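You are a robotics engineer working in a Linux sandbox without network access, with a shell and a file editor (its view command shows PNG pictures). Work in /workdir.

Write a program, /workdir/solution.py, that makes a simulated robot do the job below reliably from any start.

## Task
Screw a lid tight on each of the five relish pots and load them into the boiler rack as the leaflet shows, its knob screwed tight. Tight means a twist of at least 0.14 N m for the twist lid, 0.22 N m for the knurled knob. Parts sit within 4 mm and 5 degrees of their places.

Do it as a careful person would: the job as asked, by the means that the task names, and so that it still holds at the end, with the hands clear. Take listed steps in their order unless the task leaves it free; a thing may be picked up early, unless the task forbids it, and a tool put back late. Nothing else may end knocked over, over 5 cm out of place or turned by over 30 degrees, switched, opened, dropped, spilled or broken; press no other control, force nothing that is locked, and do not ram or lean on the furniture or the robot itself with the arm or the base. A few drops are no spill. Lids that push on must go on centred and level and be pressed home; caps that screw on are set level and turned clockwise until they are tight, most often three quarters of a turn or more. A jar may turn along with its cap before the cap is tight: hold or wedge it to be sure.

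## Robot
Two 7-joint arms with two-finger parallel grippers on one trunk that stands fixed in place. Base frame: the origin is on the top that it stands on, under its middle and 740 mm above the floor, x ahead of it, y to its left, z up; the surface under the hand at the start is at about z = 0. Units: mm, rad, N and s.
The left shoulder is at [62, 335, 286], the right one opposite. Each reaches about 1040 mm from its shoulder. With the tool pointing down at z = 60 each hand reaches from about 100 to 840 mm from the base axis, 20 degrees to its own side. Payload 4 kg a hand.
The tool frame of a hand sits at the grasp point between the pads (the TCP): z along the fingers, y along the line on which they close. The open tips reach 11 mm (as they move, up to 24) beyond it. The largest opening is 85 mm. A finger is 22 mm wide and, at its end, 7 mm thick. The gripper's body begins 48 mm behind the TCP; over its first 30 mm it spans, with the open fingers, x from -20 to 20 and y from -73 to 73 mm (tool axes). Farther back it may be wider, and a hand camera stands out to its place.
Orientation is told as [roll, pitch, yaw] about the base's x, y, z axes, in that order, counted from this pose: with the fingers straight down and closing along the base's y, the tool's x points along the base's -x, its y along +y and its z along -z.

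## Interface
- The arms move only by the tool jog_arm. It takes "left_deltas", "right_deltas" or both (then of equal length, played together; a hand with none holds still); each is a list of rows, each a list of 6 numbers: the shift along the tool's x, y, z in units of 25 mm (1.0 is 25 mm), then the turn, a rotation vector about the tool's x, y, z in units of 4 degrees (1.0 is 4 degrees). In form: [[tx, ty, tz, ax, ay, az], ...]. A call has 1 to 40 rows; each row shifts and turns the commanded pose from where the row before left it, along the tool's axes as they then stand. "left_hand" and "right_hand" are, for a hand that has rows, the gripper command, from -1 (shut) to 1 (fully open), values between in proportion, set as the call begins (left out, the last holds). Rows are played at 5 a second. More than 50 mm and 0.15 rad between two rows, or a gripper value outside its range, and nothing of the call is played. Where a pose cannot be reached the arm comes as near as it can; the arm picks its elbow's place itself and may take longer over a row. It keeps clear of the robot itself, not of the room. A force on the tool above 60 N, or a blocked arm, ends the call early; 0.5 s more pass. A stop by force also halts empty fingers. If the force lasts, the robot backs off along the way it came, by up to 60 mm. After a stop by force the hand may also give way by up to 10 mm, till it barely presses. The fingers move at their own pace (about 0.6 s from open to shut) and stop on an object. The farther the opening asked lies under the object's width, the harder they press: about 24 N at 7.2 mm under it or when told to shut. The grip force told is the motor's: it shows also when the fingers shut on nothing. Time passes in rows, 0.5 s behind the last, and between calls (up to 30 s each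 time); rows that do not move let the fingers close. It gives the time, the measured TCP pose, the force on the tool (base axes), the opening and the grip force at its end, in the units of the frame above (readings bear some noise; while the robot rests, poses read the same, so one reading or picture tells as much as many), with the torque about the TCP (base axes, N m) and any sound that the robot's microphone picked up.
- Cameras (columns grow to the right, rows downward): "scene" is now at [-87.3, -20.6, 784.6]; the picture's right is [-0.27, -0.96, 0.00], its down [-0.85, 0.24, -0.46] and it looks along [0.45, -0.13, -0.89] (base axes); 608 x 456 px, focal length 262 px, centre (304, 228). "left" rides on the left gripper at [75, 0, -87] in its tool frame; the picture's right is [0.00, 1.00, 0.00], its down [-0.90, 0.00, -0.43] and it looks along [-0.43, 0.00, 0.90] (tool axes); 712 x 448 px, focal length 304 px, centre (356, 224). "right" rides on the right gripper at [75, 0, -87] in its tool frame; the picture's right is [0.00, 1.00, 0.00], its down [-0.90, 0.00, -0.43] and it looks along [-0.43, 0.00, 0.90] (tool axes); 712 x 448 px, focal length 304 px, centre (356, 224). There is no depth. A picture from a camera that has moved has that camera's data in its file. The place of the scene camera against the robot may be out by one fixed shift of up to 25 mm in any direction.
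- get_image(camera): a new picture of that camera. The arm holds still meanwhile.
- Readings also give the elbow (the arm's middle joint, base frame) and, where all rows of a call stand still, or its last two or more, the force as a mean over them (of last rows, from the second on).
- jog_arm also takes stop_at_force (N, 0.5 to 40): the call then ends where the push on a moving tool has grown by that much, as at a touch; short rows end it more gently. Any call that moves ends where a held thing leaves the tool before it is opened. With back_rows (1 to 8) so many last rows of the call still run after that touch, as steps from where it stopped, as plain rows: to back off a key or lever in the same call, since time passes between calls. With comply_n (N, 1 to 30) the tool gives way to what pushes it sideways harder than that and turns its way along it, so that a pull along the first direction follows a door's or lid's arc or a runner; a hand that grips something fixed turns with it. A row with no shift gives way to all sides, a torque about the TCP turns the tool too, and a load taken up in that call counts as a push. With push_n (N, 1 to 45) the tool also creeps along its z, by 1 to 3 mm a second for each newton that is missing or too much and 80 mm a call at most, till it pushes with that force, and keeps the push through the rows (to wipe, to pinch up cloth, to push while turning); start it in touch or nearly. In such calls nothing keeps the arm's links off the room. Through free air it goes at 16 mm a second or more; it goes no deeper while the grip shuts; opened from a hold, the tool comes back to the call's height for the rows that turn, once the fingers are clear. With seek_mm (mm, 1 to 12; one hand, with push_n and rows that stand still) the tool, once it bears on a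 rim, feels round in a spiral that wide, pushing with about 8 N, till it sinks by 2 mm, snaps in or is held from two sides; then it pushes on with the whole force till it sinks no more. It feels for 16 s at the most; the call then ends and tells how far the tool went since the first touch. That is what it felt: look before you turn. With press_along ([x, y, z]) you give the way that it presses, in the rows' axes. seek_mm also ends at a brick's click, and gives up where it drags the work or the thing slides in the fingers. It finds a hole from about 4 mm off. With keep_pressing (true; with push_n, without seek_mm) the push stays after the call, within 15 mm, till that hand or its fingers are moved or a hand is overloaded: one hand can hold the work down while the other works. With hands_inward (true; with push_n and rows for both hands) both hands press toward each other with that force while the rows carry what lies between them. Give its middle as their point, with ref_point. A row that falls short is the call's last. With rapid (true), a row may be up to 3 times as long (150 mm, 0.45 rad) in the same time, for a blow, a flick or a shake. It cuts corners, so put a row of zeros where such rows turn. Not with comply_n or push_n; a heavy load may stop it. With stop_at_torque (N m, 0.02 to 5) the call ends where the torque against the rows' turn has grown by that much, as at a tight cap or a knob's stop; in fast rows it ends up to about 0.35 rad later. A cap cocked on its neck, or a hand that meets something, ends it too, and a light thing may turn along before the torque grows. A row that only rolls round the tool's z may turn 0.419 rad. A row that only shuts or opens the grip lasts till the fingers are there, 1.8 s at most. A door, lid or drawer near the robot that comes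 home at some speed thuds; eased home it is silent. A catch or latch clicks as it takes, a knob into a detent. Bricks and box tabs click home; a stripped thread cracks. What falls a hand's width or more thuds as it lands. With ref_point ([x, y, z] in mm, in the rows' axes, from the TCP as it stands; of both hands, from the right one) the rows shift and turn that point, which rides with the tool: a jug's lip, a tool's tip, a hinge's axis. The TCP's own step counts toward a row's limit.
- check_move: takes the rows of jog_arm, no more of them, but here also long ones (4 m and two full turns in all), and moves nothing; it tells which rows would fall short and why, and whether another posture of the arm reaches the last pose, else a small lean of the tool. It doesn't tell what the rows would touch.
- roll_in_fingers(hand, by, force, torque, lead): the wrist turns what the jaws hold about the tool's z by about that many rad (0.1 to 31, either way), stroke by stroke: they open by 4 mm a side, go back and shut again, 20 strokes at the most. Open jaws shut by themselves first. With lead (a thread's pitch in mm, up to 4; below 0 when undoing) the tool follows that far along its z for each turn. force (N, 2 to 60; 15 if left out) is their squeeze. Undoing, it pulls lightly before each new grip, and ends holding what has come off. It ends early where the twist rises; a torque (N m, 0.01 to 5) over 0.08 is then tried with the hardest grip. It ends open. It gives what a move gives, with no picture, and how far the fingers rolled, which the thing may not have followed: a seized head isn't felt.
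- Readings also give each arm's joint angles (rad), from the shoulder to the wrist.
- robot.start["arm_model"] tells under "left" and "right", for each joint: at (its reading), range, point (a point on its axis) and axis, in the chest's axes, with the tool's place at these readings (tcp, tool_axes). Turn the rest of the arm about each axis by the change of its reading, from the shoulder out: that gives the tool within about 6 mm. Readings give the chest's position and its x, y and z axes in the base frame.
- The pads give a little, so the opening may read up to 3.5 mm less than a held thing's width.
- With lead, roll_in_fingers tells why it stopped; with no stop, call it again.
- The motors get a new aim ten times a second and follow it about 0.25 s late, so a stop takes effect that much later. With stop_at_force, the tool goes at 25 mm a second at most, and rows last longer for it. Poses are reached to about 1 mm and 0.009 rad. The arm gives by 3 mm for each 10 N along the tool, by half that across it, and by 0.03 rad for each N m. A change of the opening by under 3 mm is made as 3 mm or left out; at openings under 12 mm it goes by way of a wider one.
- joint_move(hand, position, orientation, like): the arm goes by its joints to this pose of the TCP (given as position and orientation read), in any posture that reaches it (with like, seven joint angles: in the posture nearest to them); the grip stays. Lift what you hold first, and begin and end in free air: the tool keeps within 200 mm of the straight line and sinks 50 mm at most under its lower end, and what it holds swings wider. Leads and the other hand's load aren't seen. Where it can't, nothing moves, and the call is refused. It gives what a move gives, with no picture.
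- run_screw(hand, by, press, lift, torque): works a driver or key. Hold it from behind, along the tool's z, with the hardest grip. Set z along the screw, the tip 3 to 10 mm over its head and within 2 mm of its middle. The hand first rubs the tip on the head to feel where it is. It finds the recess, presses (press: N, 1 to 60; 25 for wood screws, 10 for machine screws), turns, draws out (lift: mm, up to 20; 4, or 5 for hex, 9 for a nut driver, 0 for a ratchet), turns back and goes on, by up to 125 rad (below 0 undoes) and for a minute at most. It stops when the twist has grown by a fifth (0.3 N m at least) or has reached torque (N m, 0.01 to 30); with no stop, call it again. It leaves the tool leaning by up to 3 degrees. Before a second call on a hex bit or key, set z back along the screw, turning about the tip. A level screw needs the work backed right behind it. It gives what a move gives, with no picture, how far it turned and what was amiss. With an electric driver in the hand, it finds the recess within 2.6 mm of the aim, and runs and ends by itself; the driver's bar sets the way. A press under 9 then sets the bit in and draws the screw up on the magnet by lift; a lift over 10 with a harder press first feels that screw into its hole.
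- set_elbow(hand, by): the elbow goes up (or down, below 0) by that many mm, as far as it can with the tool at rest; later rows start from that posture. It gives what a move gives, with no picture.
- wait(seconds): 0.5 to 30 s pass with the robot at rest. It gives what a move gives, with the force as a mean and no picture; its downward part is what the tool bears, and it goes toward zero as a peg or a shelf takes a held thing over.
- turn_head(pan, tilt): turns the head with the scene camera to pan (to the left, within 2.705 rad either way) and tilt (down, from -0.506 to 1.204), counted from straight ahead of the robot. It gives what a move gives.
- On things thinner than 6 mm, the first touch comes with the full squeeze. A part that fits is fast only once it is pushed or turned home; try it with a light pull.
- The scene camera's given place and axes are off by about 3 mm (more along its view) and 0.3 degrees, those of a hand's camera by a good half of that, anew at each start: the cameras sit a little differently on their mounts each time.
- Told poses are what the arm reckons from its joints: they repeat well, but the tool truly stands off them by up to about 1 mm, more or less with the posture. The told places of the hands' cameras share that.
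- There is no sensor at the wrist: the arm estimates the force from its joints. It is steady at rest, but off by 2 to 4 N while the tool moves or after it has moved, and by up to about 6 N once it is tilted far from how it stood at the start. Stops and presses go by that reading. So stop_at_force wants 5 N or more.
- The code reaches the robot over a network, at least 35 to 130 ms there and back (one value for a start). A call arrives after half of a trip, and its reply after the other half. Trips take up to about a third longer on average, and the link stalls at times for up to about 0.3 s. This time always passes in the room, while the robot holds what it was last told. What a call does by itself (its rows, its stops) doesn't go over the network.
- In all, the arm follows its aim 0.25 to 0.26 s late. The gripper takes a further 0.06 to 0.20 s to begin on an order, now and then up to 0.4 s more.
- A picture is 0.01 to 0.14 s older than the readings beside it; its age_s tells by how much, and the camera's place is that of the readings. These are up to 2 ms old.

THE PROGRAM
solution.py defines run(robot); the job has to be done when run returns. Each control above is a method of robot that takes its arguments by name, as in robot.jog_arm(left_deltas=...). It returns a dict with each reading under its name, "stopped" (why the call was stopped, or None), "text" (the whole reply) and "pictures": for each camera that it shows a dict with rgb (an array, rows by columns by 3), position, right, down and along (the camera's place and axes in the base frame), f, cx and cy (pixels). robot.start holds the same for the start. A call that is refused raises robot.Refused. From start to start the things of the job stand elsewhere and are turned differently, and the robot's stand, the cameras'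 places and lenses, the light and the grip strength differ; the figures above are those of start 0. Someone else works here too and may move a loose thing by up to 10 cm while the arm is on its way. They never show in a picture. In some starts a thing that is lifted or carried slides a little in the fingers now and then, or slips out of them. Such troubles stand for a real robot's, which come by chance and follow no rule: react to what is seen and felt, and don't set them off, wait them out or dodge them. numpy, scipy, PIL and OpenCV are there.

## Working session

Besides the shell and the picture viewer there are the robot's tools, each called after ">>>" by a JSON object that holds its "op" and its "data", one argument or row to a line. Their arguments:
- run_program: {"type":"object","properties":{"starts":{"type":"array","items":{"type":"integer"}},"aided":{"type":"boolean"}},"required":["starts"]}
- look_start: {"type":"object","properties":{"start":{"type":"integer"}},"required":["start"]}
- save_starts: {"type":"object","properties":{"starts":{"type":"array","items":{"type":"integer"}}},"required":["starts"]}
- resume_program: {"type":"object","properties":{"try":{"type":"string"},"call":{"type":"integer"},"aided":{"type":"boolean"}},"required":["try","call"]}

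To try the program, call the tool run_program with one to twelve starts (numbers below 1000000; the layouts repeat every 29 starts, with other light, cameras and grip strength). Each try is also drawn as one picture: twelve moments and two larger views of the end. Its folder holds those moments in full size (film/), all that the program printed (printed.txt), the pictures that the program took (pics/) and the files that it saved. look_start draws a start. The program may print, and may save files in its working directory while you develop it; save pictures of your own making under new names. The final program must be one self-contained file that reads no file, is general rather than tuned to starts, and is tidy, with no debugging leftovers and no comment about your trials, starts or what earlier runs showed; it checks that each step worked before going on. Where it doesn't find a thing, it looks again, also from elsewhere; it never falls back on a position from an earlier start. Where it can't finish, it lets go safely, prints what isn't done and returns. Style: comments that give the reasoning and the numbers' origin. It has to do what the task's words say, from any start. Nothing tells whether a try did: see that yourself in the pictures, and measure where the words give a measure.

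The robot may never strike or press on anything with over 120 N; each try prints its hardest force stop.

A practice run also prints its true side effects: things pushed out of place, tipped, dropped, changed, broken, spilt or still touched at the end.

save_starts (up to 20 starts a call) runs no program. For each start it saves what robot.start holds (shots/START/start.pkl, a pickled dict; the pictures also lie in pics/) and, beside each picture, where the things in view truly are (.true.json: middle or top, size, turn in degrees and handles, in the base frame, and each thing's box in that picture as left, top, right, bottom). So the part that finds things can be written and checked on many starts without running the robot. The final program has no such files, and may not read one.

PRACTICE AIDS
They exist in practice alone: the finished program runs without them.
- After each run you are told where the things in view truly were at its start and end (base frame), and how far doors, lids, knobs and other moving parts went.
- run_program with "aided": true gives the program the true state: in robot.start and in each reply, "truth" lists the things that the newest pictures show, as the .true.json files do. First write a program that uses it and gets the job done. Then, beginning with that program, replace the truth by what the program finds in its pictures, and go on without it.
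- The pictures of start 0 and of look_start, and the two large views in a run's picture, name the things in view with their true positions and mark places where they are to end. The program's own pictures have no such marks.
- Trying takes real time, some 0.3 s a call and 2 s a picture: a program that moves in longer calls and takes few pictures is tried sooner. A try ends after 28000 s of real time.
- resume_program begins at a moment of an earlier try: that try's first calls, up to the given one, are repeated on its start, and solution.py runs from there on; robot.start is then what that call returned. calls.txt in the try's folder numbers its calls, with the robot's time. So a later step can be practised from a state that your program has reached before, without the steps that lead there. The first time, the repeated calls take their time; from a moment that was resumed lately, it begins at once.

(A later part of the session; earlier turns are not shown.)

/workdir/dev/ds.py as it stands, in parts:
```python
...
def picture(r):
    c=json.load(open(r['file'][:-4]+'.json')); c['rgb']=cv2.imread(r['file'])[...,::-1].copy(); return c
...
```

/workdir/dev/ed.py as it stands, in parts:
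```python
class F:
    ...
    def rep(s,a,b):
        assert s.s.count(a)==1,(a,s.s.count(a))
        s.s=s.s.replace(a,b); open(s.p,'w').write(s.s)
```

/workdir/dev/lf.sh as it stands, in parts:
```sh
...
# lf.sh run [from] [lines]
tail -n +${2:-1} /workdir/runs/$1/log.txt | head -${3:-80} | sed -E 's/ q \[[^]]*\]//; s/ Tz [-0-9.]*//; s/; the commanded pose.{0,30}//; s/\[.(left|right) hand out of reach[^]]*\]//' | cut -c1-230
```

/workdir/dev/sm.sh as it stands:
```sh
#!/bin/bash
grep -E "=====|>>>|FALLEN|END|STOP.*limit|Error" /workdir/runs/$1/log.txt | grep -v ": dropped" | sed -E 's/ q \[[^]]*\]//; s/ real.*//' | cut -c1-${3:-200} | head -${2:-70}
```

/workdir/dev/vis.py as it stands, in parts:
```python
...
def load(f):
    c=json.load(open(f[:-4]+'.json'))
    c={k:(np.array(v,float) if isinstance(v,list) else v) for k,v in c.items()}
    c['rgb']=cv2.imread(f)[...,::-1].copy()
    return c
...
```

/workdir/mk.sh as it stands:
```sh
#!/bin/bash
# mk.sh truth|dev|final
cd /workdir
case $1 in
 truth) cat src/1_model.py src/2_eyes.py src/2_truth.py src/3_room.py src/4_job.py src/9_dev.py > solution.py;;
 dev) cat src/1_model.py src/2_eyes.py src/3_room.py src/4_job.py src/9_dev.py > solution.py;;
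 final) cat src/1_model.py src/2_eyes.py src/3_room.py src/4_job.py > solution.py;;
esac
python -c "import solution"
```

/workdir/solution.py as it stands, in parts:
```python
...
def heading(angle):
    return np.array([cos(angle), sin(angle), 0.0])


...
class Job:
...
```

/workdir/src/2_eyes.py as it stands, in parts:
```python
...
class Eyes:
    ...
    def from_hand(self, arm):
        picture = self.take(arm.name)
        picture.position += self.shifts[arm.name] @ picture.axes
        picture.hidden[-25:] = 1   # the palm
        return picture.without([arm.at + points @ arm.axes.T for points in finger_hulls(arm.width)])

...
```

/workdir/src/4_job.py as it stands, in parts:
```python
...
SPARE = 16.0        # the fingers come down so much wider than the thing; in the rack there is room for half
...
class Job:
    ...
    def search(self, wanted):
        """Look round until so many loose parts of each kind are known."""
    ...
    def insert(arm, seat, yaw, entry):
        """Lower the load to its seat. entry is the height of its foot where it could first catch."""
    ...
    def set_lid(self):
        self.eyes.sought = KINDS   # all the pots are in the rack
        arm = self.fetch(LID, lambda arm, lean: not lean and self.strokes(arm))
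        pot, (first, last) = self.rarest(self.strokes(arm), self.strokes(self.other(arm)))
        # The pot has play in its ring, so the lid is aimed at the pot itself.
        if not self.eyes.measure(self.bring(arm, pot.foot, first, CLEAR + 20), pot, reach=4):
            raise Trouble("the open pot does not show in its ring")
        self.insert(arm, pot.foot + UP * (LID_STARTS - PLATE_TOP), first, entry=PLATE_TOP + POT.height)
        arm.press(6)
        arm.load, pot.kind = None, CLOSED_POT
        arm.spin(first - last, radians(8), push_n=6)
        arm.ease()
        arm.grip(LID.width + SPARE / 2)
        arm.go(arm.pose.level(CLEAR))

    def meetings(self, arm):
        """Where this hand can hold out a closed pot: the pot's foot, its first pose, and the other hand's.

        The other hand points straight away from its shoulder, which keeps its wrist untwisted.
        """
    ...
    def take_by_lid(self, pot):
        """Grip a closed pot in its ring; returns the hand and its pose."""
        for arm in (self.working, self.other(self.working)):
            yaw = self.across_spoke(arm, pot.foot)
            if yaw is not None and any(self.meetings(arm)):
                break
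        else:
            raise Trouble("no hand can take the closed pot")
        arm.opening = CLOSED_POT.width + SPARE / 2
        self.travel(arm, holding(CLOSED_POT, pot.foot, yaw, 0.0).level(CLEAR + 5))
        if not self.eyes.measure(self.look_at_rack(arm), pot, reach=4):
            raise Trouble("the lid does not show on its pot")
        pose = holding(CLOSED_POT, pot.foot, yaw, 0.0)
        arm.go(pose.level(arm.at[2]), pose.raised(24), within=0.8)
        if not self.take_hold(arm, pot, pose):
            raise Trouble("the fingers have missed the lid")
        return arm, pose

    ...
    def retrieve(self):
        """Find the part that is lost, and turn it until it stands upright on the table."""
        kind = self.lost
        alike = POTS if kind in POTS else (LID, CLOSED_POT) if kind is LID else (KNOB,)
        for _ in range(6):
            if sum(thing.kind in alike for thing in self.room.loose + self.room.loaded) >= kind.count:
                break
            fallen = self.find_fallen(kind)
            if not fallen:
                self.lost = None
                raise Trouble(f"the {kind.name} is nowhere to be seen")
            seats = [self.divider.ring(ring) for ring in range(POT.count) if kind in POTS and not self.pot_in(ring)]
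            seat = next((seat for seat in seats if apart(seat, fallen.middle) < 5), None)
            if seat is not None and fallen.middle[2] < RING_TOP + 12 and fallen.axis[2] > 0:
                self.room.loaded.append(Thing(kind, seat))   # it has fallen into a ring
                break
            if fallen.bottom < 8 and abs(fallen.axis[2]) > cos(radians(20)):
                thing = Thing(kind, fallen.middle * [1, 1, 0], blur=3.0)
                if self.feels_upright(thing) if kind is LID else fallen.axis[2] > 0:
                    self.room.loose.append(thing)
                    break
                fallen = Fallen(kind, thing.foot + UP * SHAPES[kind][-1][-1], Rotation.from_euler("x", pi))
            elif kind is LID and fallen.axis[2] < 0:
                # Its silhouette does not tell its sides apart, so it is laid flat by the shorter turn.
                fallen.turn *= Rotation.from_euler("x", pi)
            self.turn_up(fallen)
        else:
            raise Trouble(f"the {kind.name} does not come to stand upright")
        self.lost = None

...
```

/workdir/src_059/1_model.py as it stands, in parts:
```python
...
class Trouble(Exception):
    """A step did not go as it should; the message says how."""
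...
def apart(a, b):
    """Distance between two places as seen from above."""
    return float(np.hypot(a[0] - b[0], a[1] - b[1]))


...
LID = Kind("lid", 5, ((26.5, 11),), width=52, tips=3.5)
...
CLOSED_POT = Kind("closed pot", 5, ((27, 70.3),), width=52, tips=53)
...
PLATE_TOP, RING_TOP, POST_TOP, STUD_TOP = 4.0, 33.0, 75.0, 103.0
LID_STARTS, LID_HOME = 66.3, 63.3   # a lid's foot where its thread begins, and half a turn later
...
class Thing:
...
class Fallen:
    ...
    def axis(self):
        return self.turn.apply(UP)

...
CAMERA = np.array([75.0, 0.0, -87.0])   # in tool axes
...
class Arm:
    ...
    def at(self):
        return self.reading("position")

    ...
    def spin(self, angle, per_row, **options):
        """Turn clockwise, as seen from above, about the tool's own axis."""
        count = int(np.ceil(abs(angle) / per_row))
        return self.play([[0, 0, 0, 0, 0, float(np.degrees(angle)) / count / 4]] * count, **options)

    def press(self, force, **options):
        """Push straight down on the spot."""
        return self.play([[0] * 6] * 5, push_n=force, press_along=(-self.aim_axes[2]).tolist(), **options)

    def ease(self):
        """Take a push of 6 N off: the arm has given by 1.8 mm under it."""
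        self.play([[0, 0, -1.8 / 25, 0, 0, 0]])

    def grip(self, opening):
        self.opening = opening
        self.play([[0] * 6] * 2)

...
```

```bash
cd /workdir && cat > dev/lidstat4.py <<'E'
import re,glob,sys,numpy as np,json,pickle
from scipy.spatial.transform import Rotation as R
np.set_printoptions(suppress=True,precision=2,linewidth=200)
rows=[]
e=lambda x:np.array(json.loads(re.search(r'err (\[[-0-9., ]*\])',x).group(1)))
for f in sorted(glob.glob('runs/0[4-9]*_start*/log.txt')):
    L=open(f).read().split('\n')
    try: P={r['n']:r for r in map(json.loads,open(f.replace('log.txt','pics.jsonl')))}
    except Exception: continue
    def frame(l):
        r=P[int(l.split()[0])]; A=R.from_euler('xyz',r['read']['orientation']).as_matrix()@np.diag([-1.,1,-1]); return A,np.array(r['position'])-r['read']['position']-A@[75,0,-87]
    for i,l in enumerate(L):
        if 'PIC' in l and 'set_lid/bring' in l and 'LOAD lid' in L[i+1] and 'RACK' in L[i+2] and 'MEAS pot True' in L[i+3] and 'slid [0.0, 0.0, 0.0]' in L[i+1]:
            A,d=frame(l)
            pk=[j for j in range(max(0,i-25),i) if 'PIC' in L[j] and 'pick/look' in L[j] and 'MEAS lid' in L[j+1]]
            if len(pk)<2: continue
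            B,db=frame(L[pk[-2]])
            rows.append([*(A.T@(e(L[i+3])-e(L[i+1])))[:2],*(A.T@d)[:2],(B.T@db)[0],*(A.T@e(L[i+1]))[:2]])
X=np.array(rows); print(len(X))
for k in(0,.5,1,1.25,1.5,2):
    o=X[:,:2]-k*X[:,2:4]; o[:,0]+=k*X[:,4]
    print(k,'mean',o.mean(0),'sd',o.std(0),'pct',np.percentile(np.hypot(*o.T),[50,90,97,100]))
print('load y on d.y',np.polyfit(X[:,3],X[:,6],1))
D={'left':[],'right':[]}
for f in sorted(glob.glob('shots/*/start.pkl')):
    s=pickle.load(open(f,'rb'))
    for c in D:
        p=s['pictures'][c]; A=R.from_euler('xyz',s[c+'_orientation']).as_matrix()@np.diag([-1.,1,-1])
        D[c].append([*(A.T@(np.array(p['position'])-s[c+'_position'])),*(A.T@p['along']*100),*(A.T@p['right']*100)])
for c in D: print(c,len(D[c]),np.mean(D[c],0),np.std(D[c],0),np.abs(D[c]-np.mean(D[c],0)).max(0))
E
python dev/lidstat4.py | head -30; python - <<'E'
import json,glob
print(open(sorted(glob.glob('/workdir/runs/061_start255/pics/*left.json'))[5]).read()[:900])
E
```

```text
233
0 mean [0.39 0.03] sd [1.38 0.96] pct [1.39 2.62 3.31 4.67]
0.5 mean [ 0.37 -0.01] sd [0.97 0.7 ] pct [1.04 1.89 2.41 3.24]
1 mean [ 0.35 -0.04] sd [0.81 0.57] pct [0.91 1.55 1.96 2.75]
1.25 mean [ 0.35 -0.06] sd [0.88 0.6 ] pct [0.95 1.6  2.21 2.77]
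1.5 mean [ 0.34 -0.08] sd [1.04 0.67] pct [1.05 1.88 2.62 3.5 ]
2 mean [ 0.32 -0.12] sd [1.47 0.93] pct [1.43 2.68 3.57 5.09]
load y on d.y [-0.01  0.03]
left 189 [ 75.04  -0.02 -86.29 -43.02   0.    90.27   0.   100.     0.  ] [1.01 1.06 0.22 0.08 0.1  0.04 0.11 0.   0.09] [1.94 2.07 0.54 0.26 0.27 0.12 0.3  0.   0.31]
right 189 [ 75.08   0.02 -86.94 -43.02   0.01  90.27   0.02 100.     0.  ] [0.54 0.55 0.17 0.09 0.1  0.04 0.1  0.   0.1 ] [1.15 1.02 0.46 0.24 0.33 0.11 0.32 0.   0.33]
{"position": [694.7, 220.7, 269.4], "right": [-0.1713, -0.9852, -0.0003], "down": [-0.8895, 0.1546, 0.4299], "along": [-0.4235, 0.0739, -0.9029], "f": 304.2, "cx": 356.0, "cy": 224.0, "age_s": 0.035}
```

```bash
cd /workdir && cat > /tmp/c.py <<'E'
import json,numpy as np,glob
from scipy.spatial.transform import Rotation as R
np.set_printoptions(suppress=True,precision=2,linewidth=200)
al=[]
for f in sorted(glob.glob('/workdir/runs/0[56]*/pics.jsonl')):
    P=list(map(json.loads,open(f)))
    for c in('left','right'):
        D=[];W=[]
        for r in P:
            if r['cam']==c:
                A=R.from_euler('xyz',r['read']['orientation']).as_matrix()@np.diag([-1.,1,-1])
                D.append(np.array(r['position'])-r['read']['position']-A@[75,0,-87]);W.append((f.split('/')[3],r['n'],r['who'][-30:]))
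        if len(D)>5:
            dev=np.linalg.norm(D-np.median(D,0),axis=1); al+=list(zip(dev,W))
al.sort(reverse=True); print(len(al),np.percentile([a[0] for a in al],[50,90,99,99.9]))
for a in al[:12]: print(round(a[0],2),a[1])
E
python /tmp/c.py; sed -n 276,306p src/2_eyes.py; cat src/3_room.py
```

```text
3374 [0.26 0.43 0.6  0.79]
0.99 ('060_start239', 472, 'et_lid/bring/look_at_rack/look')
0.94 ('053_start224', 475, 'set_lid/fetch/pick/look')
0.8 ('060_start243', 17, 'begin/look')
0.79 ('058_start235', 48, '/take_by_lid/look_at_rack/look')
0.77 ('053_start227', 99, 'turn_divider/look_at_rack/look')
0.76 ('061_start258', 17, 'begin/look')
0.71 ('060_start236', 74, 'set_divider/fetch/pick/look')
0.7 ('060_start243', 108, 'begin/true_up/look')
0.7 ('053_start232', 172, 'et_lid/bring/look_at_rack/look')
0.69 ('060_start237', 526, 'turn_divider/look_at_rack/look')
0.69 ('061_start257', 332, 'begin/look')
0.68 ('053_start230', 13, 'begin/look')
    for kind in kinds:
        rims, least = OUTLINES[kind]
        radius, top = kind.solids[-1]
        coloured = np.nan_to_num(picture.sample(rims[0].colour, grid[:, None] + circle(0.7 * radius, top, 3)))
        angles = np.radians(np.arange(0, 72, 4)) if kind is DIVIDER else [0.0]
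        places = np.array([(*foot, angle) for foot in grid[coloured.max(axis=1) > 0.5] for angle in angles])
        if not len(places):
            continue
        scores = picture.scores(rims, places, 4.0)
        for _ in range(kind.count + 5):
            if scores.max() < least / 2.5:
                break
            first = places[scores.argmax()]
            scores[np.hypot(*(places - first)[:, :2].T) < 1.7 * kind.radius] = 0
            place = fit_near(picture, Thing(kind, first[:3], first[3]), 4)
            thing = Thing(kind, place[:3], place[3], blur=np.linalg.norm(place[:3] - picture.position) / 100)
            if picture.likeness(kind, place, 0.85) > 1 and picture.stands_free(thing) and not picture.bare(thing):
                found.append(thing)
                picture = picture.without([hull(thing, margin=-3.0)])
    return found


HEAD_PANS = (-0.6, 0.6, 0.0)   # together these views cover the table


class Eyes:
    """Takes the pictures, and keeps the room's list of things in line with them."""

    def __init__(self, link, room):
        self.link, self.room = link, room
        self.sought = KINDS
# ---------------------------------------------------------------------------- the room

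# The head's mast as the hand cameras show it: a round foot, a plate over it and a pole that leans back.
MAST_FOOT = ((0, 0, 50, 42), (0, 0, 40, 92))
MAST = np.array([(x, y, 100, 15) for x in range(-96, 61, 12) for y in (-14, 14)]
                + [(*point, 24) for point in np.linspace((0, 0, 120), (-130, 0, 760), 30)])


def cylinder_gap(spheres, cylinders):
    """The least gap between spheres and cylinders (x, y, radius, top) that stand on the table."""
    if not len(cylinders):
        return np.inf
    cylinders = np.asarray(cylinders, float)
    out = np.linalg.norm(spheres[:, None, :2] - cylinders[:, :2], axis=2) - cylinders[:, 2]
    over = spheres[:, None, 2] - cylinders[:, 3]
    gap = np.where((out > 0) & (over > 0), np.hypot(out, over), np.maximum(out, over))
    return (gap - spheres[:, 3:]).min()


def sphere_gap(a, b):
    return (np.linalg.norm(a[:, None, :3] - b[:, :3], axis=2) - a[:, 3:] - b[:, 3]).min()


class Room:
    """What is known of the surroundings, and the ways through them."""

    def __init__(self, arms):
        self.arms = arms
        self.table = self.leaflet = None
        self.loose = []    # things on the table, the rack among them
        self.loaded = []   # things in the rack
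        self.parked = {}   # the spheres of each arm where it rests

    def rest(self, arm, pose, opening, load=None):
        """Note where this arm keeps still while the other one works."""
        hand, links = arm.spheres(pose, opening, load)
        self.parked[arm] = np.vstack([hand[::3] + [0, 0, 0, 10], links])

    def known(self, kind, things=None):
        return [thing for thing in (self.loose if things is None else things) if thing.kind is kind]

    def gap(self, arm, poses, opening, load=None, ignore=()):
        """The least room that the arm has in these poses, with the other arm parked."""
        bodies = [arm.spheres(pose, opening, load) for pose in poses]
        if any(body is None for body in bodies):
            return -np.inf
        hand, links = (np.vstack(part) for part in zip(*bodies))
        whole = np.vstack([hand, links])
        parts = [(*thing.foot[:2], radius, thing.foot[2] + top)
                 for thing in self.loose + self.loaded
                 if thing not in ignore and not (load and thing is load.thing)
                 for radius, top in thing.kind.solids]
        bases = [(*other.shoulder[:2], 48, 335) for other in self.arms]
        mast = min(cylinder_gap(hand, MAST_FOOT), sphere_gap(whole, MAST))
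        rough = [cylinder_gap(hand, bases), (self.leaflet.distance(whole[:, :3]) - whole[:, 3]).min()]
        rough += [sphere_gap(whole, spheres) for other, spheres in self.parked.items() if other is not arm]
        # The less well a thing's shape and place are known, the more is kept away from it.
        return min(cylinder_gap(hand, parts), mast - 5, min(rough) - 12, self.wall_gap(arm, bodies))

    def from_wall(self, points):
        """The wall stands 15 mm or more behind that edge of the table which lies behind the leaflet."""
        normal, edge = max(self.table.edges, key=lambda edge: edge[0] @ self.leaflet.back)
        return edge + 15 - points[..., :3] @ normal

    def wall_gap(self, arm, bodies):
        """The elbow is 60 mm thick to its side and may stray by 50; an arm that stands nearer leans away."""
        hand, elbows = np.vstack([hand for hand, _ in bodies]), np.array([links[0] for _, links in bodies])
        return min((self.from_wall(hand) - hand[:, 3]).min() - 12,
                   self.from_wall(elbows).min() - min(110, self.from_wall(arm.shoulder) + 8))

    def exits(self, arm, pose, opening, load):
        """Polar corners over all the parts that the hand gets to from this pose in a straight line.

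        It goes straight up, up and towards the shoulder, or up and back along the fingers. Where a
        stop has left it at the edge of its reach, any way up that ends within reach will do. An empty
        hand that lies nearly level may right itself on the way, which eases its wrist.
        """
        least, outward = min(self.gap(arm, [pose], opening, load), 4) - 4, heading(arm.azimuth(pose.at))
        slants = [UP, UP - 0.4 * outward]
        slants += [UP - 0.6 * np.sign(pose.lean) * heading(pose.yaw)] if abs(pose.lean) > 0.1 else []
        slants += [] if arm.joints(pose) else [UP + outward, UP - outward]
        ends = [pose] + [pose.moved(rise * slant) for rise in (40, 80, 120, 180, 260) for slant in slants]
        ends += [replace(end, lean=pose.lean / 2) for end in ends[1:] if pose.lean > radians(60) and not load]
        for end in ends:
            if self.overhead(arm, end, opening, load) and self.gap(arm, line(pose, end, 15.0), opening, load) >= least:
                yield arm.polar(end)

    @staticmethod
    def overhead(arm, pose, opening, load):
        body = arm.spheres(pose, opening, load)
        return body is not None and (body[0][:, 2] - body[0][:, 3]).min() > STUD_TOP + 10

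    def way(self, arm, goal, shunned=()):
        """The polar corners of a clear way to the goal, or None. shunned are ways not to take again.

        It crosses over all the parts, since they may have been moved. An A* search picks the
        crossing, with a wide margin and without winding the wrist if there is such a one.
        """
        opening = arm.load.thing.kind.width if arm.load else arm.opening
        first, last = arm.polar(arm.pose), arm.polar(goal)

        def clears(a, b, margin):
            poses = arm.sweep([a, b], 25.0)
            return self.gap(arm, poses, opening, arm.load) > margin and (margin < 0 or not any(map(arm.winds, poses)))

        def length(a, b):
            return np.linalg.norm((a - b) * [(a[1] + b[1]) / 2, 1, 1, 150, 300])

        starts, ends = (list(self.exits(arm, pose, opening, arm.load)) for pose in (arm.pose, goal))
        between = product(np.linspace(first[0], last[0], 3), (190, 330, 480, 640), (210, 320, 420),
                          {first[3], 0, last[3]}, {first[4], last[4]})
        corners = starts + ends + [corner for corner in np.array(list(between))
                                   if self.overhead(arm, arm.cartesian(corner), opening, arm.load)]
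        taken = {(tuple(a), tuple(b)) for way in shunned for a, b in zip(way[1:-2], way[2:-1])}
        rooms = [self.gap(arm, [arm.cartesian(corner)], opening, arm.load) for corner in corners]
        for margin in (15, 0, -8):
            usable = {index for index, room in enumerate(rooms) if room > margin}
            finals = usable & set(range(len(starts), len(starts + ends)))
            queue = [(0, length(first, corners[index]), [index]) for index in usable if index < len(starts)]
            heapq.heapify(queue)
            for _ in range(400 if finals else 0):
                while queue and queue[0][2][-1] not in usable:
                    heapq.heappop(queue)
                if not queue:
                    break
                _, cost, path = heapq.heappop(queue)
                here = corners[path[-1]]
                if len(path) > 1:
                    before = corners[path[-2]]
                    if (tuple(before), tuple(here)) in taken or not clears(before, here, margin):
                        continue
                if path[-1] in finals:
                    return [first, *(corners[index] for index in path), last]
                usable.remove(path[-1])
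                for index in usable:
                    further = cost + length(here, corners[index]) + 40
                    heapq.heappush(queue, (further + 1.5 * length(corners[index], last), further, path + [index]))
        return None

    def free_places(self, thing):
        """Places on the table with room round them for the thing and a hand, and how much room."""
        places = self.table.grid(25, margin=thing.kind.radius + 30)
        others = [(*other.foot[:2], other.kind.radius) for other in self.loose if other is not thing]
        others = np.array(others + [(*arm.shoulder[:2], 48) for arm in self.arms] + [(10, 0, 65)])
        room = (np.linalg.norm(places[:, None, :2] - others[:, :2], axis=2) - others[:, 2]).min(axis=1)
        room = np.minimum(room, self.leaflet.distance(places)) - thing.kind.radius
        return [(place, space) for place, space in zip(places, room) if space > 20]
```

```bash
cd /workdir && python - <<'E'
import json
last=None
for l in open('runs/061_start259/pics.jsonl'):
    r=json.loads(l)
    for t in r['truth'] or []:
        if t['name']=='boiler rack':
            c=(t['centre'][:2],t['yaw'])
            if c!=last: print(r['n'],r['step'],r['who'][-40:],c)
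            last=c
E
awk '/===== retrieving a part call 676/{f=1} f{print; n++} n>40{exit}' runs/061_start259/log.txt | sed -E 's/ q \[[^]]*\]//; s/; the commanded pose.{0,30}//' | cut -c1-250
```

```text
6 finding the parts begin/from_head ([275.0, -17.0], -97.0)
57 setting the divider set_divider/leave/look_at_rack/look ([275.0, -16.0], -97.0)
337 lifting a pot to tighten its lid lift_out/take_by_lid/look_at_rack/look ([280.0, -16.0], -99.0)
412 lifting a pot to tighten its lid lift_out/take_by_lid/look_at_rack/look ([286.0, -5.0], -103.0)
481 lifting a pot to tighten its lid lift_out/take_by_lid/look_at_rack/look ([282.0, 1.0], -104.0)
===== retrieving a part call 676 real 1499 cpu 98
677 1218.8 r  retrieve/find_fallen/grip dz0 a0  [283.7, 2.2, 200.5] F [-0.9, 1.8, -1.2] Tz 0.08 w 85.3 0.1   
678 PIC right retrieve/find_fallen/look
680 1221.3 r  _fallen/look_round/travel/take_way dz-15 a1  [339.7, 68.8, 215.3] F [-1.4, 0.7, -0.5] Tz 0.08 w 85.3 0.1   
681 PIC right retrieve/find_fallen/look_round/look
683 1227.0 r  en/look_round/travel/park/take_way dz-185 a80  [404.8, -490.9, 399.6] F [-1.4, 0.7, 0.2] Tz 0.1 w 85.3 0.1   
685 1232.8 l  _fallen/look_round/travel/take_way dz185 a93 {'left_hand': 1.0} [228.9, -79.0, 215.3] F [-1.8, 3.4, 2.4] Tz 0.03 w 85.3 0.1   
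686 PIC left retrieve/find_fallen/look_round/look
688 1235.8 l  _fallen/look_round/travel/take_way dz0 a-29  [405.4, 53.1, 215.2] F [-2.5, 2.6, 1.9] Tz 0.03 w 85.3 0.0   
689 PIC left retrieve/find_fallen/look_round/look
    FALLEN lid True at [299.0, 11.0, 75.0] [0.63, 0.93, 0.05] middle [300.8, 8.7, 57.6] tilt 74 way 13 bottom 31.8 cpu 5 [([299.0, 7.0, 58.0], 104)]
691 1246.0 l  rieve/turn_up/travel/park/take_way dz-185 a-64  [405.2, 490.1, 400.3] F [-1.3, 3.2, 0.9] Tz 0.12 w 85.3 0.1   
693 1251.6 r  retrieve/turn_up/travel/take_way dz212 a-128 {'right_hand': -0.46} [292.1, 24.9, 186.9] F [-1.0, 0.8, 1.0] Tz -0.02 w 23.2 0.0   
694 1253.0 r  retrieve/turn_up/go dz40 a0  [291.8, 24.8, 147.3] F [-1.4, 1.8, -0.7] Tz 0.01 w 23.2 0.1   
695 1254.1 r  retrieve/turn_up/go dz-0 a0  [291.9, 24.8, 147.4] F [-1.4, 1.7, -0.6] Tz 0.01 w 23.2 0.0   
696 1257.7 r  retrieve/turn_up/take_hold/feel dz50 a0 {'stop_at_force': 7} [291.9, 24.9, 98.1] F [-0.1, 1.3, 0.1] Tz -0.07 w 23.2 0.1   V(282,7,4 y-179 t0) L(299,7,21 y-90 t104)
697 1259.2 r  retrieve/turn_up/take_hold/grip dz0 a0 {'right_hand': -1.0} [291.9, 25.2, 99.1] F [-0.8, 2.1, 1.5] Tz -0.12 w 11.1 27.4   V(282,7,4 y-179 t0) L(302,8,21 y-80 t100)
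698 1261.2 r  retrieve/turn_up/go dz-40 a0  [292.4, 24.9, 137.3] F [-0.9, 2.1, -3.4] Tz -0.16 w 11.1 27.7   V(282,7,4 y-179 t0) L(302,8,59 y-80 t100)
700 1265.7 r  e/turn_up/put_down/travel/take_way dz50 a53  [443.9, 115.6, 87.1] F [-1.9, 0.5, -0.5] Tz -0.11 w 11.1 27.6   L(436,97,9 y-133 t101)
701 1268.6 r  retrieve/turn_up/put_down/feel dz24 a0 {'stop_at_force': 7} [443.7, 116.9, 66.5] F [-2.8, 2.6, 5.1] Tz -0.01 w 10.8 27.6   L(436,98,-11 y-135 t101)
702 1270.2 r  rieve/turn_up/put_down/let_go/grip dz0 a0 {'right_hand': -0.36} [443.5, 116.6, 66.4] F [-2.1, 2.4, -0.6] Tz 0.0 w 26.7 0.1   L(433,101,-11 y-145 t111)
703 1272.0 r  retrieve/turn_up/put_down/go dz-90 a0  [443.6, 115.7, 153.6] F [0.5, 0.2, -0.9] Tz -0.04 w 26.7 0.0   
704 1273.5 r  retrieve/find_fallen/grip dz0 a0 {'right_hand': 1.0} [443.6, 115.6, 153.3] F [0.3, 0.1, -1.1] Tz -0.04 w 84.8 0.1   
705 PIC right retrieve/find_fallen/look
707 1275.8 r  _fallen/look_round/travel/take_way dz3 a-2  [461.0, 168.0, 149.8] F [0.5, 0.6, -2.1] Tz 0.03 w 84.8 0.1   
708 PIC right retrieve/find_fallen/look_round/look
710 1282.0 r  en/look_round/travel/park/take_way dz-250 a76  [402.7, -491.2, 400.0] F [-1.2, 1.7, -1.1] Tz -0.14 w 84.8 0.1   
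712 1286.9 l  _fallen/look_round/travel/take_way dz250 a70  [385.4, 3.8, 150.1] F [-1.2, 4.0, 0.7] Tz 0.0 w 85.3 0.0   
713 PIC left retrieve/find_fallen/look_round/look
715 1289.6 l  _fallen/look_round/travel/take_way dz0 a-14  [374.4, 139.8, 150.4] F [-1.9, 1.7, 0.7] Tz 0.0 w 85.3 0.1   
716 PIC left retrieve/find_fallen/look_round/look
    FALLEN lid True at [417.0, 114.0, 10.0] [0.97, 0.97, 0.08] middle [416.3, 112.4, 6.6] tilt 175 way 177 bottom -0.6 cpu 4 [([416.0, 112.0, 6.0], 180)]
718 1296.4 l  ieve/feels_upright/travel/take_way dz-4 a0  [416.5, 112.5, 153.7] F [-1.1, 1.2, 0.2] Tz 0.16 w 85.3 0.1   
719 1298.2 l  retrieve/feels_upright/grip dz0 a0 {'left_hand': -1.0} [416.4, 112.6, 153.8] F [-1.1, 1.3, 0.3] Tz 0.15 w 0.0 20.2   
720 1299.9 l  retrieve/feels_upright/go dz105 a0  [416.8, 112.9, 48.9] F [-2.2, 4.0, 2.8] Tz 0.14 w 0.0 20.6   L(416,112,0 y-177 t180)
721 1302.7 l  retrieve/feels_upright/feel dz21 a-0 {'stop_at_force': 7} [416.7, 112.7, 28.1] F [-0.4, 3.6, 3.4] Tz 0.09 w 0.0 20.2   L(416,112,0 y-177 t180)
722 1304.7 l  retrieve/feels_upright/go dz-126 a-0  [416.8, 111.9, 154.1] F [-2.3, 2.8, 0.0] Tz 0.06 w 0.0 20.3   
724 1309.3 l  retrieve/turn_up/travel/take_way dz31 a14 {'left_hand': 0.51} [461.3, 66.1, 94.5] F [-2.3, 2.1, 2.4] Tz 0.08 w 64.5 0.0   
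725 1310.7 l  retrieve/turn_up/go dz40 a-0  [442.9, 84.4, 64.5] F [-2.0, 1.9, 2.2] Tz 0.02 w 64.5 0.1   
726 1314.2 l  retrieve/turn_up/take_hold/feel dz50 a-0 {'stop_at_force': 7} [420.9, 107.3, 26.1] F [-2.6, 2.9, 0.6] Tz 0.08 w 64.5 0.0   L(416,112,0 y-177 t180)
727 1315.9 l  retrieve/turn_up/take_hold/grip dz0 a0 {'left_hand': -1.0} [421.1, 107.3, 26.7] F [-4.2, 3.7, -0.4] Tz -0.05 w 52.4 27.6   L(416,113,0 y-177 t180)
```

```bash
cd /workdir && cp -r src src_061 && cat dev/ed.py dev/mkres.py && python - <<'E'
import sys; sys.path.insert(0,'dev')
from ed import F
f=F('2_eyes.py')
f.rep('''        picture.position += self.shifts[arm.name] @ picture.axes
''','''        # The camera's told place strays from the tool's by up to 2 mm, and it is the tool that has to meet the things.
        picture.position = arm.at + arm.axes @ CAMERA + self.shifts[arm.name] @ picture.axes
''')
f=F('4_job.py')
f.rep('''        arm.press(6)
        arm.load, pot.kind = None, CLOSED_POT
        arm.spin(first - last, radians(8), push_n=6)
        arm.ease()
        arm.grip(LID.width + SPARE / 2)
''','''        arm.press(6)
        high = arm.at[2]
        arm.spin(first - last, radians(8), push_n=6)
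        sunk = high - arm.at[2]
        arm.ease()
        # The thread draws the lid down by 3 mm in half a turn; a lid that is cocked on the neck stays where it was.
        if sunk < 0.45 * (LID_STARTS - LID_HOME) * (first - last) / pi:
            raise Trouble("the lid's thread has not taken")
        arm.load, pot.kind = None, CLOSED_POT
        arm.grip(LID.width + SPARE / 2)
''')
f.rep('''            raise Trouble("the lid does not show on its pot")
''','''            self.lost = LID
            raise Trouble("the lid does not show on its pot")
''')
f.rep('''            seat = next((seat for seat in seats if apart(seat, fallen.middle) < 5), None)
            if seat is not None and fallen.middle[2] < RING_TOP + 12 and fallen.axis[2] > 0:
                self.room.loaded.append(Thing(kind, seat))   # it has fallen into a ring
''','''            seat = next((seat for seat in seats if apart(seat, fallen.middle) < 15), None)
            if seat is not None and fallen.middle[2] < RING_TOP + 13 and fallen.axis[2] > 0:
                self.room.loaded.append(Thing(kind, seat))   # so near a ring and so low, it can only be inside
''')
E
diff src_061/4_job.py src/4_job.py | head -40; grep -n '"n": 278' runs/061_start259/states.jsonl | cut -c1-60
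```

```text
class F:
    def __init__(s,p): s.p='/workdir/src/'+p; s.s=open(s.p).read()
    def rep(s,a,b):
        assert s.s.count(a)==1,(a,s.s.count(a))
        s.s=s.s.replace(a,b); open(s.p,'w').write(s.s)
"""mkres.py run n [limit]: solution.py that resumes from the saved state at my call n; prints the robot's call number"""
import sys,json,os,subprocess
run,n=sys.argv[1],int(sys.argv[2]); f=f'/workdir/runs/{run}/states.jsonl'
if os.path.exists(f): d=[d for d in map(json.loads,open(f)) if d['n']==n][-1]
else:
    sys.path.insert(0,'/workdir/dev'); from ev import *
    X=Replay(run); X.survey(); X.calib(); r=[r for r in X.R if r['n']>n][0]; R=X.room
    T=lambda t:(t[0],t[1],t[2],1.0,t[0] in('divider','closed pot'))
    park=lambda sd:([60+380*cos(radians(25)),sd*(330+380*sin(radians(25))),400],sd*radians(25))
    d=dict(table=[list(map(float,R.table.low)),list(map(float,R.table.high))],leaflet=[R.leaflet.front.tolist(),atan2(R.leaflet.back[1],R.leaflet.back[0])],loose=[T(t) for t in r['things'] if not t[3]],loaded=[T(t) for t in r['things'] if t[3]],
      shifts={k:v.tolist() for k,v in X.eyes.shifts.items()},sought=['rack','disc','divider','pot','closed pot','lid','knob'],troubled=True,working=r['cam'],parking=dict(left=park(1),right=park(-1)),opening=dict(left=0,right=68),load=None)
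subprocess.run(['/workdir/mk.sh','dev'])
open('/workdir/solution.py','a').write(f'\n_STATE={d!r}\n_LIMIT={sys.argv[3] if len(sys.argv)>3 else 1e9}\n')
536c536
<         arm.load, pot.kind = None, CLOSED_POT
---
>         high = arm.at[2]
537a538
>         sunk = high - arm.at[2]
538a540,543
>         # The thread draws the lid down by 3 mm in half a turn; a lid that is cocked on the neck stays where it was.
>         if sunk < 0.45 * (LID_STARTS - LID_HOME) * (first - last) / pi:
>             raise Trouble("the lid's thread has not taken")
>         arm.load, pot.kind = None, CLOSED_POT
566a572
>             self.lost = LID
762,764c768,770
<             seat = next((seat for seat in seats if apart(seat, fallen.middle) < 5), None)
<             if seat is not None and fallen.middle[2] < RING_TOP + 12 and fallen.axis[2] > 0:
<                 self.room.loaded.append(Thing(kind, seat))   # it has fallen into a ring
---
>             seat = next((seat for seat in seats if apart(seat, fallen.middle) < 15), None)
>             if seat is not None and fallen.middle[2] < RING_TOP + 13 and fallen.axis[2] > 0:
>                 self.room.loaded.append(Thing(kind, seat))   # so near a ring and so low, it can only be inside
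21:{"n": 278, "table": [[-50.0, -630.0], [820.0, 590.0]], "l
```

```bash
cd /workdir && python dev/mkres.py 061_start259 278 110 && cat >> solution.py <<'E'
_ins=Job.insert; _cnt=[0]
def _ins2(arm,seat,yaw,entry):
    if arm.load.thing.kind is LID and _cnt[0]<1:
        _cnt[0]+=1; seat=seat+3.2*heading(yaw)
    return _ins(arm,seat,yaw,entry)
Job.insert=staticmethod(_ins2)
E
```

```text
(no output)
```

>>> {"op": "resume_program", "data": {
  "try": "061_start259",
  "call": 278,
  "aided": true
}}

```text
start 259: the program ran to its end; ended at 684 s after 136 calls; force stops 0; side effects: sk twist4 is still touched; picture: runs/070_start259/film.png
truly, at the start (base frame, mm): boiler rack middle [275.0, -17.0, 52.0], turned -97.0 degrees; ring divider middle [444.0, -432.0, 26.0], turned 129.0 degrees; relish pot middle [382.0, 208.0, 34.0], turned -89.0 degrees; relish pot middle [263.0, 148.0, 34.0], turned -80.0 degrees; relish pot middle [160.0, 308.0, 34.0], turned 108.0 degrees; relish pot middle [294.0, 292.0, 34.0], turned 100.0 degrees; relish pot middle [495.0, 245.0, 34.0], turned -122.0 degrees; clamp disc middle [464.0, 392.0, 9.0], turned 25.0 degrees; twist lid middle [225.0, -339.0, 6.0], turned 179.0 degrees; twist lid middle [149.0, -273.0, 6.0], turned -85.0 degrees; twist lid middle [263.0, -180.0, 6.0], turned -108.0 degrees; twist lid middle [400.0, -199.0, 6.0], turned -76.0 degrees; twist lid middle [96.0, -73.0, 6.0], turned -108.0 degrees; knurled knob middle [431.0, -108.0, 17.0], turned 166.0 degrees; leaflet middle [638.0, -30.0, 133.0], turned -94.0 degrees
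truly, at the end (base frame, mm): boiler rack middle [275.0, -16.0, 52.0], turned -97.0 degrees; ring divider middle [275.0, -10.0, 30.0], turned -173.0 degrees; relish pot middle [373.0, 260.0, 192.0], turned -3.0 degrees; relish pot middle [268.0, 39.0, 38.0], turned -98.0 degrees; relish pot middle [315.0, -56.0, 38.0], turned -137.0 degrees; relish pot middle [250.0, -65.0, 38.0], turned -12.0 degrees; relish pot middle [327.0, 9.0, 38.0], turned 113.0 degrees; clamp disc middle [464.0, 392.0, 9.0], turned 25.0 degrees; twist lid middle [225.0, -339.0, 6.0], turned 179.0 degrees; twist lid middle [149.0, -273.0, 6.0], turned -85.0 degrees; twist lid middle [268.0, 39.0, 69.0], turned 157.0 degrees; twist lid middle [400.0, -199.0, 6.0], turned -76.0 degrees; twist lid middle [373.0, 260.0, 223.0], turned 7.0 degrees; knurled knob middle [431.0, -108.0, 17.0], turned 166.0 degrees; leaflet middle [638.0, -30.0, 133.0], turned -94.0 degrees
tightening a lid: the lid does not get tight
```

```bash
cd /workdir && ls runs | tail -3; dev/sm.sh 070_start259; sed -E 's/ q \[[^]]*\]//; s/; the commanded pose.{0,30}//' runs/070_start259/log.txt | sed -n '1,62p' | cut -c1-220
```

```text
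061_start258
061_start259
070_start259
===== setting the lids call 0
===== lifting a pot to tighten its lid call 21
===== tightening a lid call 29
>>> tightening a lid: the lid does not get tight
===== clearing up call 135
===== end call 135
END R(275,-16,0 y-97 t0) V(275,-10,4 y-173 t0) P(373,260,158 y-3 t0) P(268,39,4 y-98 t0) P(315,-56,4 y-137 t0) P(250,-65,4 y-12 t0) P(327,9,4 y113 t0) D(464,392,0 y25 t0) L(225,-339,0 y179 t0) L(149,-
===== setting the lids call 0 real 0 cpu 1
2 524.2 l  set_lid/fetch/pick/travel/take_way dz31 a5 {'left_hand': 1.0} [93.3, -75.2, 153.3] F [-0.9, 3.9, 2.1] Tz 0.24 w 85.3 0.0   
3 PIC left set_lid/fetch/pick/look
    MEAS lid True like 3.32 moved [0.0, 0.0] err [-0.4, 0.5, 0.0] yaw -108.0 tilt 0.0
4 526.6 l  set_lid/fetch/pick/go dz108 a-0 {'left_hand': 0.6} [95.5, -72.5, 44.9] F [-1.4, 2.7, 0.5] Tz 0.14 w 68.3 0.0   L(96,-73,0 y-108 t0)
5 PIC left set_lid/fetch/pick/look
    MEAS lid True like 3.30 moved [0.1, -0.4] err [-0.2, 0.1, 0.0] yaw -108.0 tilt 0.0
6 528.7 l  set_lid/fetch/pick/take_hold/feel dz21 a-0 {'stop_at_force': 7} [95.6, -72.9, 24.6] F [-1.5, 0.9, 1.3] Tz 0.1 w 68.3 0.2   L(96,-73,0 y-108 t0)
7 530.5 l  set_lid/fetch/pick/take_hold/grip dz0 a0 {'left_hand': -1.0} [95.6, -72.8, 24.6] F [-1.5, 1.1, 1.5] Tz 0.1 w 52.4 28.3   L(96,-73,0 y-108 t0)
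8 532.1 l  set_lid/fetch/pick/go dz-15 a-0  [95.6, -72.2, 39.2] F [-1.8, 1.9, 0.4] Tz 0.2 w 52.4 27.9   L(96,-73,14 y-108 t1)
10 536.8 l  set_lid/bring/travel/take_way dz-166 a-67  [221.9, -6.2, 205.5] F [-0.4, 3.0, 1.3] Tz -0.09 w 52.4 27.9   
11 PIC left set_lid/bring/look_at_rack/look
    LOAD lid True slid [0.0, 0.0, 0.0] err [-1.3, -0.1, 0.9] yaw -41.0 tilt 0.0
    RACK True [0.45, 0.45] moved [-1.3, -0.4] err [0.6, 0.5, 0.0] yaw -97.0 tilt 0.0
    MEAS pot True like 1.40 moved [0.4, -0.5] err [-0.4, 0.3, -0.0] yaw -76.0 tilt 0.0
12 539.0 l  set_lid/_ins2/insert/go dz102 a0  [224.1, -8.1, 103.7] F [-0.6, 0.4, 3.4] Tz 0.19 w 52.4 28.0   P(221,-8,4 y-76 t0) L(224,-8,79 y-41 t0)
13 540.1 l  set_lid/_ins2/insert/go dz0 a-0  [224.1, -8.1, 103.7] F [-0.6, 0.3, 3.5] Tz 0.19 w 52.4 27.6   P(221,-8,4 y-76 t0) L(224,-8,79 y-41 t0)
14 541.3 l  set_lid/_ins2/insert/go dz0 a0  [223.0, -8.9, 103.7] F [0.0, 0.7, 2.8] Tz 0.19 w 52.4 27.8   P(221,-8,4 y-76 t0) L(224,-9,79 y-41 t0)
15 542.4 l  set_lid/_ins2/insert/go dz0 a-0  [223.1, -8.9, 103.8] F [-0.1, 0.6, 2.8] Tz 0.19 w 52.4 28.0   P(221,-8,4 y-76 t0) L(224,-9,79 y-41 t0)
16 544.4 l  set_lid/_ins2/insert/feel dz16 a-0 {'stop_at_force': 7} [224.1, -9.2, 93.4] F [-0.1, 0.6, 5.1] Tz 0.21 w 52.4 27.3 STOP stopped in row 7 (left hand): the force on the tool changed by as much as was asked(225,
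17 546.0 l  set_lid/press dz0 a0 {'push_n': 6} [224.2, -9.3, 93.4] F [0.0, 0.5, 4.6] Tz 0.22 w 52.4 27.3   P(221,-8,4 y-76 t0) L(225,-9,64 y-42 t9)
18 550.9 l  set_lid/spin dz0 a170 {'push_n': 6} [223.9, -8.6, 92.1] F [-2.5, 6.5, 4.5] Tz 0.09 w 52.4 28.2   P(222,-6,3 y-103 t3) L(223,-8,67 y149 t2)
19 551.6 l  set_lid/ease dz-2 a0  [224.0, -8.1, 93.1] F [-1.6, 4.1, 1.7] Tz 0.12 w 52.4 27.6   P(222,-6,3 y-102 t3) L(223,-8,68 y149 t2)
20 552.8 l  set_lid/grip dz0 a0 {'left_hand': 0.41} [224.2, -8.7, 93.8] F [-1.0, 3.9, 2.2] Tz 0.16 w 60.5 0.0   P(221,-5,4 y-102 t0) L(221,-5,66 y149 t0)
21 554.5 l  set_lid/go dz-91 a-0  [223.8, -8.7, 184.5] F [1.9, 1.4, -1.1] Tz 0.06 w 60.5 0.0   
===== lifting a pot to tighten its lid call 21 real 54 cpu 3
23 561.8 l  ft_out/take_by_lid/travel/take_way dz-5 a-181  [221.0, -7.6, 189.8] F [1.0, 2.9, 0.7] Tz 0.22 w 60.5 0.1   
24 PIC left lift_out/take_by_lid/look_at_rack/look
    RACK True [0.46, 0.46] moved [-0.8, 0.4] err [-0.2, 0.9, 0.0] yaw -97.0 tilt 0.0
    MEAS closed pot True like 3.29 moved [-1.4, 0.8] err [-2.2, 0.4, -0.0] yaw -102.0 tilt 0.0
25 563.7 l  lift_out/take_by_lid/go dz89 a0  [218.7, -4.5, 101.2] F [0.6, 1.5, 2.0] Tz 0.2 w 60.5 0.2   P(221,-5,4 y-102 t0) L(221,-5,66 y149 t0)
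26 565.7 l  ift_out/take_by_lid/take_hold/feel dz24 a0 {'stop_at_force': 7} [218.6, -4.9, 77.2] F [0.6, -0.4, 1.2] Tz 0.19 w 60.5 0.0   P(221,-5,4 y-102 t0) L(221,-5,66 y149 t0)
27 567.4 l  ift_out/take_by_lid/take_hold/grip dz0 a0 {'left_hand': -1.0} [219.1, -4.9, 77.5] F [0.5, 0.5, 1.6] Tz 0.08 w 52.4 28.3   P(222,-5,4 y-102 t0) L(222,-5,66 y149 t0)
28 569.5 l  lift_out/go dz-40 a0  [218.9, -4.4, 117.4] F [-0.6, 1.7, -1.8] Tz 0.1 w 52.4 27.6   P(221,-5,44 y-102 t0) L(221,-5,106 y149 t0)
29 571.3 l  lift_out/go dz-98 a0  [218.7, -4.5, 215.1] F [-1.5, 1.8, 0.8] Tz 0.15 w 52.4 27.5   
===== tightening a lid call 29 real 74 cpu 4
31 576.1 l  tighten_lid/travel/take_way dz-18 a-100  [373.1, 256.3, 233.3] F [0.3, 1.9, -1.9] Tz 0.08 other [0.3, 2.7, -1.5] -0.14 w 52.4 28.1   P(373,259,160 y-3 t0) L(373,259,222 y-112 t0)
32 PIC left tighten_lid/look
    LOAD closed pot True slid [0.0, 0.0, 0.0] err [-0.0, -2.9, -0.2] yaw -3.0 tilt 0.0
33 577.3 l  tighten_lid/go dz-0 a-0  [372.4, 256.7, 233.9] F [0.3, 1.5, -2.2] Tz 0.14 other [0.2, 2.8, -1.3] -0.14 w 52.4 27.6   P(372,259,160 y-2 t0) L(372,259,222 y-111 t0)
34 578.5 l  tighten_lid/go dz0 a0  [372.4, 256.7, 233.8] F [0.3, 1.6, -2.3] Tz 0.13 other [0.3, 2.8, -1.4] -0.14 w 52.4 27.5   P(372,259,160 y-2 t0) L(372,259,222 y-111 t0)
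35 579.6 l  tighten_lid/go dz0 a0  [372.8, 257.4, 233.9] F [-0.4, 2.1, -2.6] Tz -0.02 other [0.2, 2.7, -1.3] -0.14 w 52.4 28.0   P(373,260,160 y-2 t0) L(373,260,223 y-111 t0)
37 586.3 r  tighten_lid/take_way dz197 a-59  [329.0, 176.6, 189.3] F [0.4, 2.0, 2.2] Tz 0.18 other [-0.3, 2.2, -2.4] 0.17 w 85.3 0.1   
38 588.9 r  tighten_lid/go dz85 a-0  [369.4, 252.5, 182.2] F [0.9, -0.3, 1.2] Tz 0.21 other [-0.3, 2.2, -2.4] 0.17 w 85.3 0.1   P(373,260,160 y-2 t0) L(373,260,222 y-111 t0)
39 591.5 r  tighten_lid/twist_lid/grip dz0 a0 {'right_hand': -1.0} [368.9, 252.2, 182.2] F [-0.1, 1.2, 0.1] Tz 0.1 other [-1.2, 2.2, -0.2] 0.01 w 54.0 27.7   P(373,260,159 y-3 t1) L(373,260,223 y-111 t0)
40 592.2 l  tighten_lid/twist_lid/spin dz0 a3  [373.0, 257.4, 234.1] F [-2.0, 0.8, 0.4] Tz 0.07 other [-0.1, 1.2, 0.0] 0.1 w 52.4 28.0   P(373,260,159 y-3 t1) L(373,260,223 y-114 t0)
41 593.0 l  tighten_lid/twist_lid/spin dz0 a3  [373.0, 257.3, 234.0] F [-1.7, 1.5, 1.0] Tz 0.06 other [-0.1, 1.2, 0.0] 0.09 w 52.4 27.7   P(373,260,159 y-3 t1) L(373,260,222 y-117 t0)
42 593.7 l  tighten_lid/twist_lid/spin dz0 a3  [372.9, 257.3, 233.9] F [-0.9, 1.6, 1.1] Tz 0.07 other [0.1, 1.2, 0.0] 0.09 w 52.4 27.4   P(373,260,159 y-3 t1) L(373,260,222 y-120 t0)
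43 594.5 l  tighten_lid/twist_lid/spin dz0 a3  [372.8, 257.2, 233.8] F [-0.5, 2.3, 1.0] Tz 0.17 other [0.3, 1.2, 0.0] 0.09 w 52.4 27.9   P(373,260,159 y-3 t1) L(373,260,222 y-123 t0)
44 595.2 l  tighten_lid/twist_lid/spin dz0 a3  [372.6, 257.1, 234.6] F [-0.2, 2.0, 1.2] Tz 0.07 other [0.2, 1.0, 0.2] 0.1 w 52.4 27.8   P(373,260,159 y-3 t1) L(373,260,223 y-126 t0)
45 596.0 l  tighten_lid/twist_lid/spin dz0 a3  [372.5, 257.1, 234.6] F [-0.9, 1.8, 1.2] Tz 0.09 other [0.3, 1.0, 0.1] 0.1 w 52.4 27.6   P(373,260,159 y-3 t1) L(373,260,223 y-129 t0)
46 596.7 l  tighten_lid/twist_lid/spin dz0 a3  [372.5, 257.1, 234.3] F [-0.3, 1.1, 1.2] Tz 0.04 other [0.3, 1.1, 0.1] 0.08 w 52.4 28.0   P(373,260,159 y-3 t1) L(373,260,223 y-132 t0)
47 597.5 l  tighten_lid/twist_lid/spin dz0 a3  [372.4, 257.2, 234.2] F [0.0, 2.6, 0.8] Tz 0.05 other [0.3, 1.1, 0.1] 0.09 w 52.4 27.9   P(373,260,159 y-3 t1) L(373,260,223 y-135 t0)
48 598.2 l  tighten_lid/twist_lid/spin dz0 a3  [372.3, 257.3, 234.1] F [0.4, 3.4, 1.6] Tz 0.15 other [0.4, 1.2, 0.0] 0.09 w 52.4 27.5   P(373,260,159 y-3 t1) L(373,260,223 y-138 t0)
49 599.0 l  tighten_lid/twist_lid/spin dz0 a3  [372.2, 257.2, 234.0] F [-0.7, 3.5, 1.8] Tz 0.09 other [0.4, 1.1, 0.0] 0.09 w 52.4 27.8   P(373,260,159 y-3 t1) L(373,260,223 y-141 t0)
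50 599.8 l  tighten_lid/twist_lid/spin dz0 a3  [372.2, 257.1, 233.8] F [-2.5, 3.7, 1.7] Tz 0.03 other [0.8, 0.9, 0.8] 0.02 w 52.4 28.0   P(373,260,159 y-3 t1) L(373,260,222 y-144 t0)
51 600.5 l  tighten_lid/twist_lid/spin dz0 a3  [371.9, 257.3, 233.7] F [-1.9, 4.0, 0.6] Tz 0.14 other [0.9, 0.7, 0.4] 0.07 w 52.4 28.1   P(373,259,159 y-3 t1) L(373,259,222 y-147 t0)
52 601.3 l  tighten_lid/twist_lid/spin dz0 a3  [372.3, 257.1, 233.6] F [-1.6, 4.2, 1.8] Tz 0.2 other [1.6, -0.3, 0.1] 0.08 w 52.4 28.5   P(374,259,159 y-3 t0) L(374,259,222 y-150 t0)
53 602.0 l  tighten_lid/twist_lid/spin dz0 a3  [372.2, 257.2, 234.2] F [-1.6, 4.0, 1.4] Tz 0.1 other [1.8, -0.5, 0.4] 0.03 w 52.4 28.1   P(374,259,159 y-3 t0) L(374,259,223 y-153 t0)
54 602.8 l  tighten_lid/twist_lid/spin dz0 a3  [372.2, 257.3, 234.1] F [-1.9, 3.7, 1.6] Tz 0.02 other [2.0, -0.4, 0.5] 0.03 w 52.4 27.8   P(374,259,159 y-3 t0) L(374,259,222 y-156 t0)
55 603.5 l  tighten_lid/twist_lid/spin dz0 a3  [372.0, 257.5, 234.0] F [-2.4, 3.3, 1.7] Tz 0.16 other [2.2, -0.4, 0.3] 0.03 w 52.4 28.3   P(374,259,159 y-3 t0) L(374,259,222 y-159 t0)
56 604.3 l  tighten_lid/twist_lid/spin dz0 a3  [371.8, 257.6, 233.9] F [-2.8, 3.0, 1.8] Tz 0.03 other [2.2, 0.1, 0.5] 0.03 w 52.4 28.1   P(374,259,159 y-3 t0) L(374,259,222 y-162 t0)
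```

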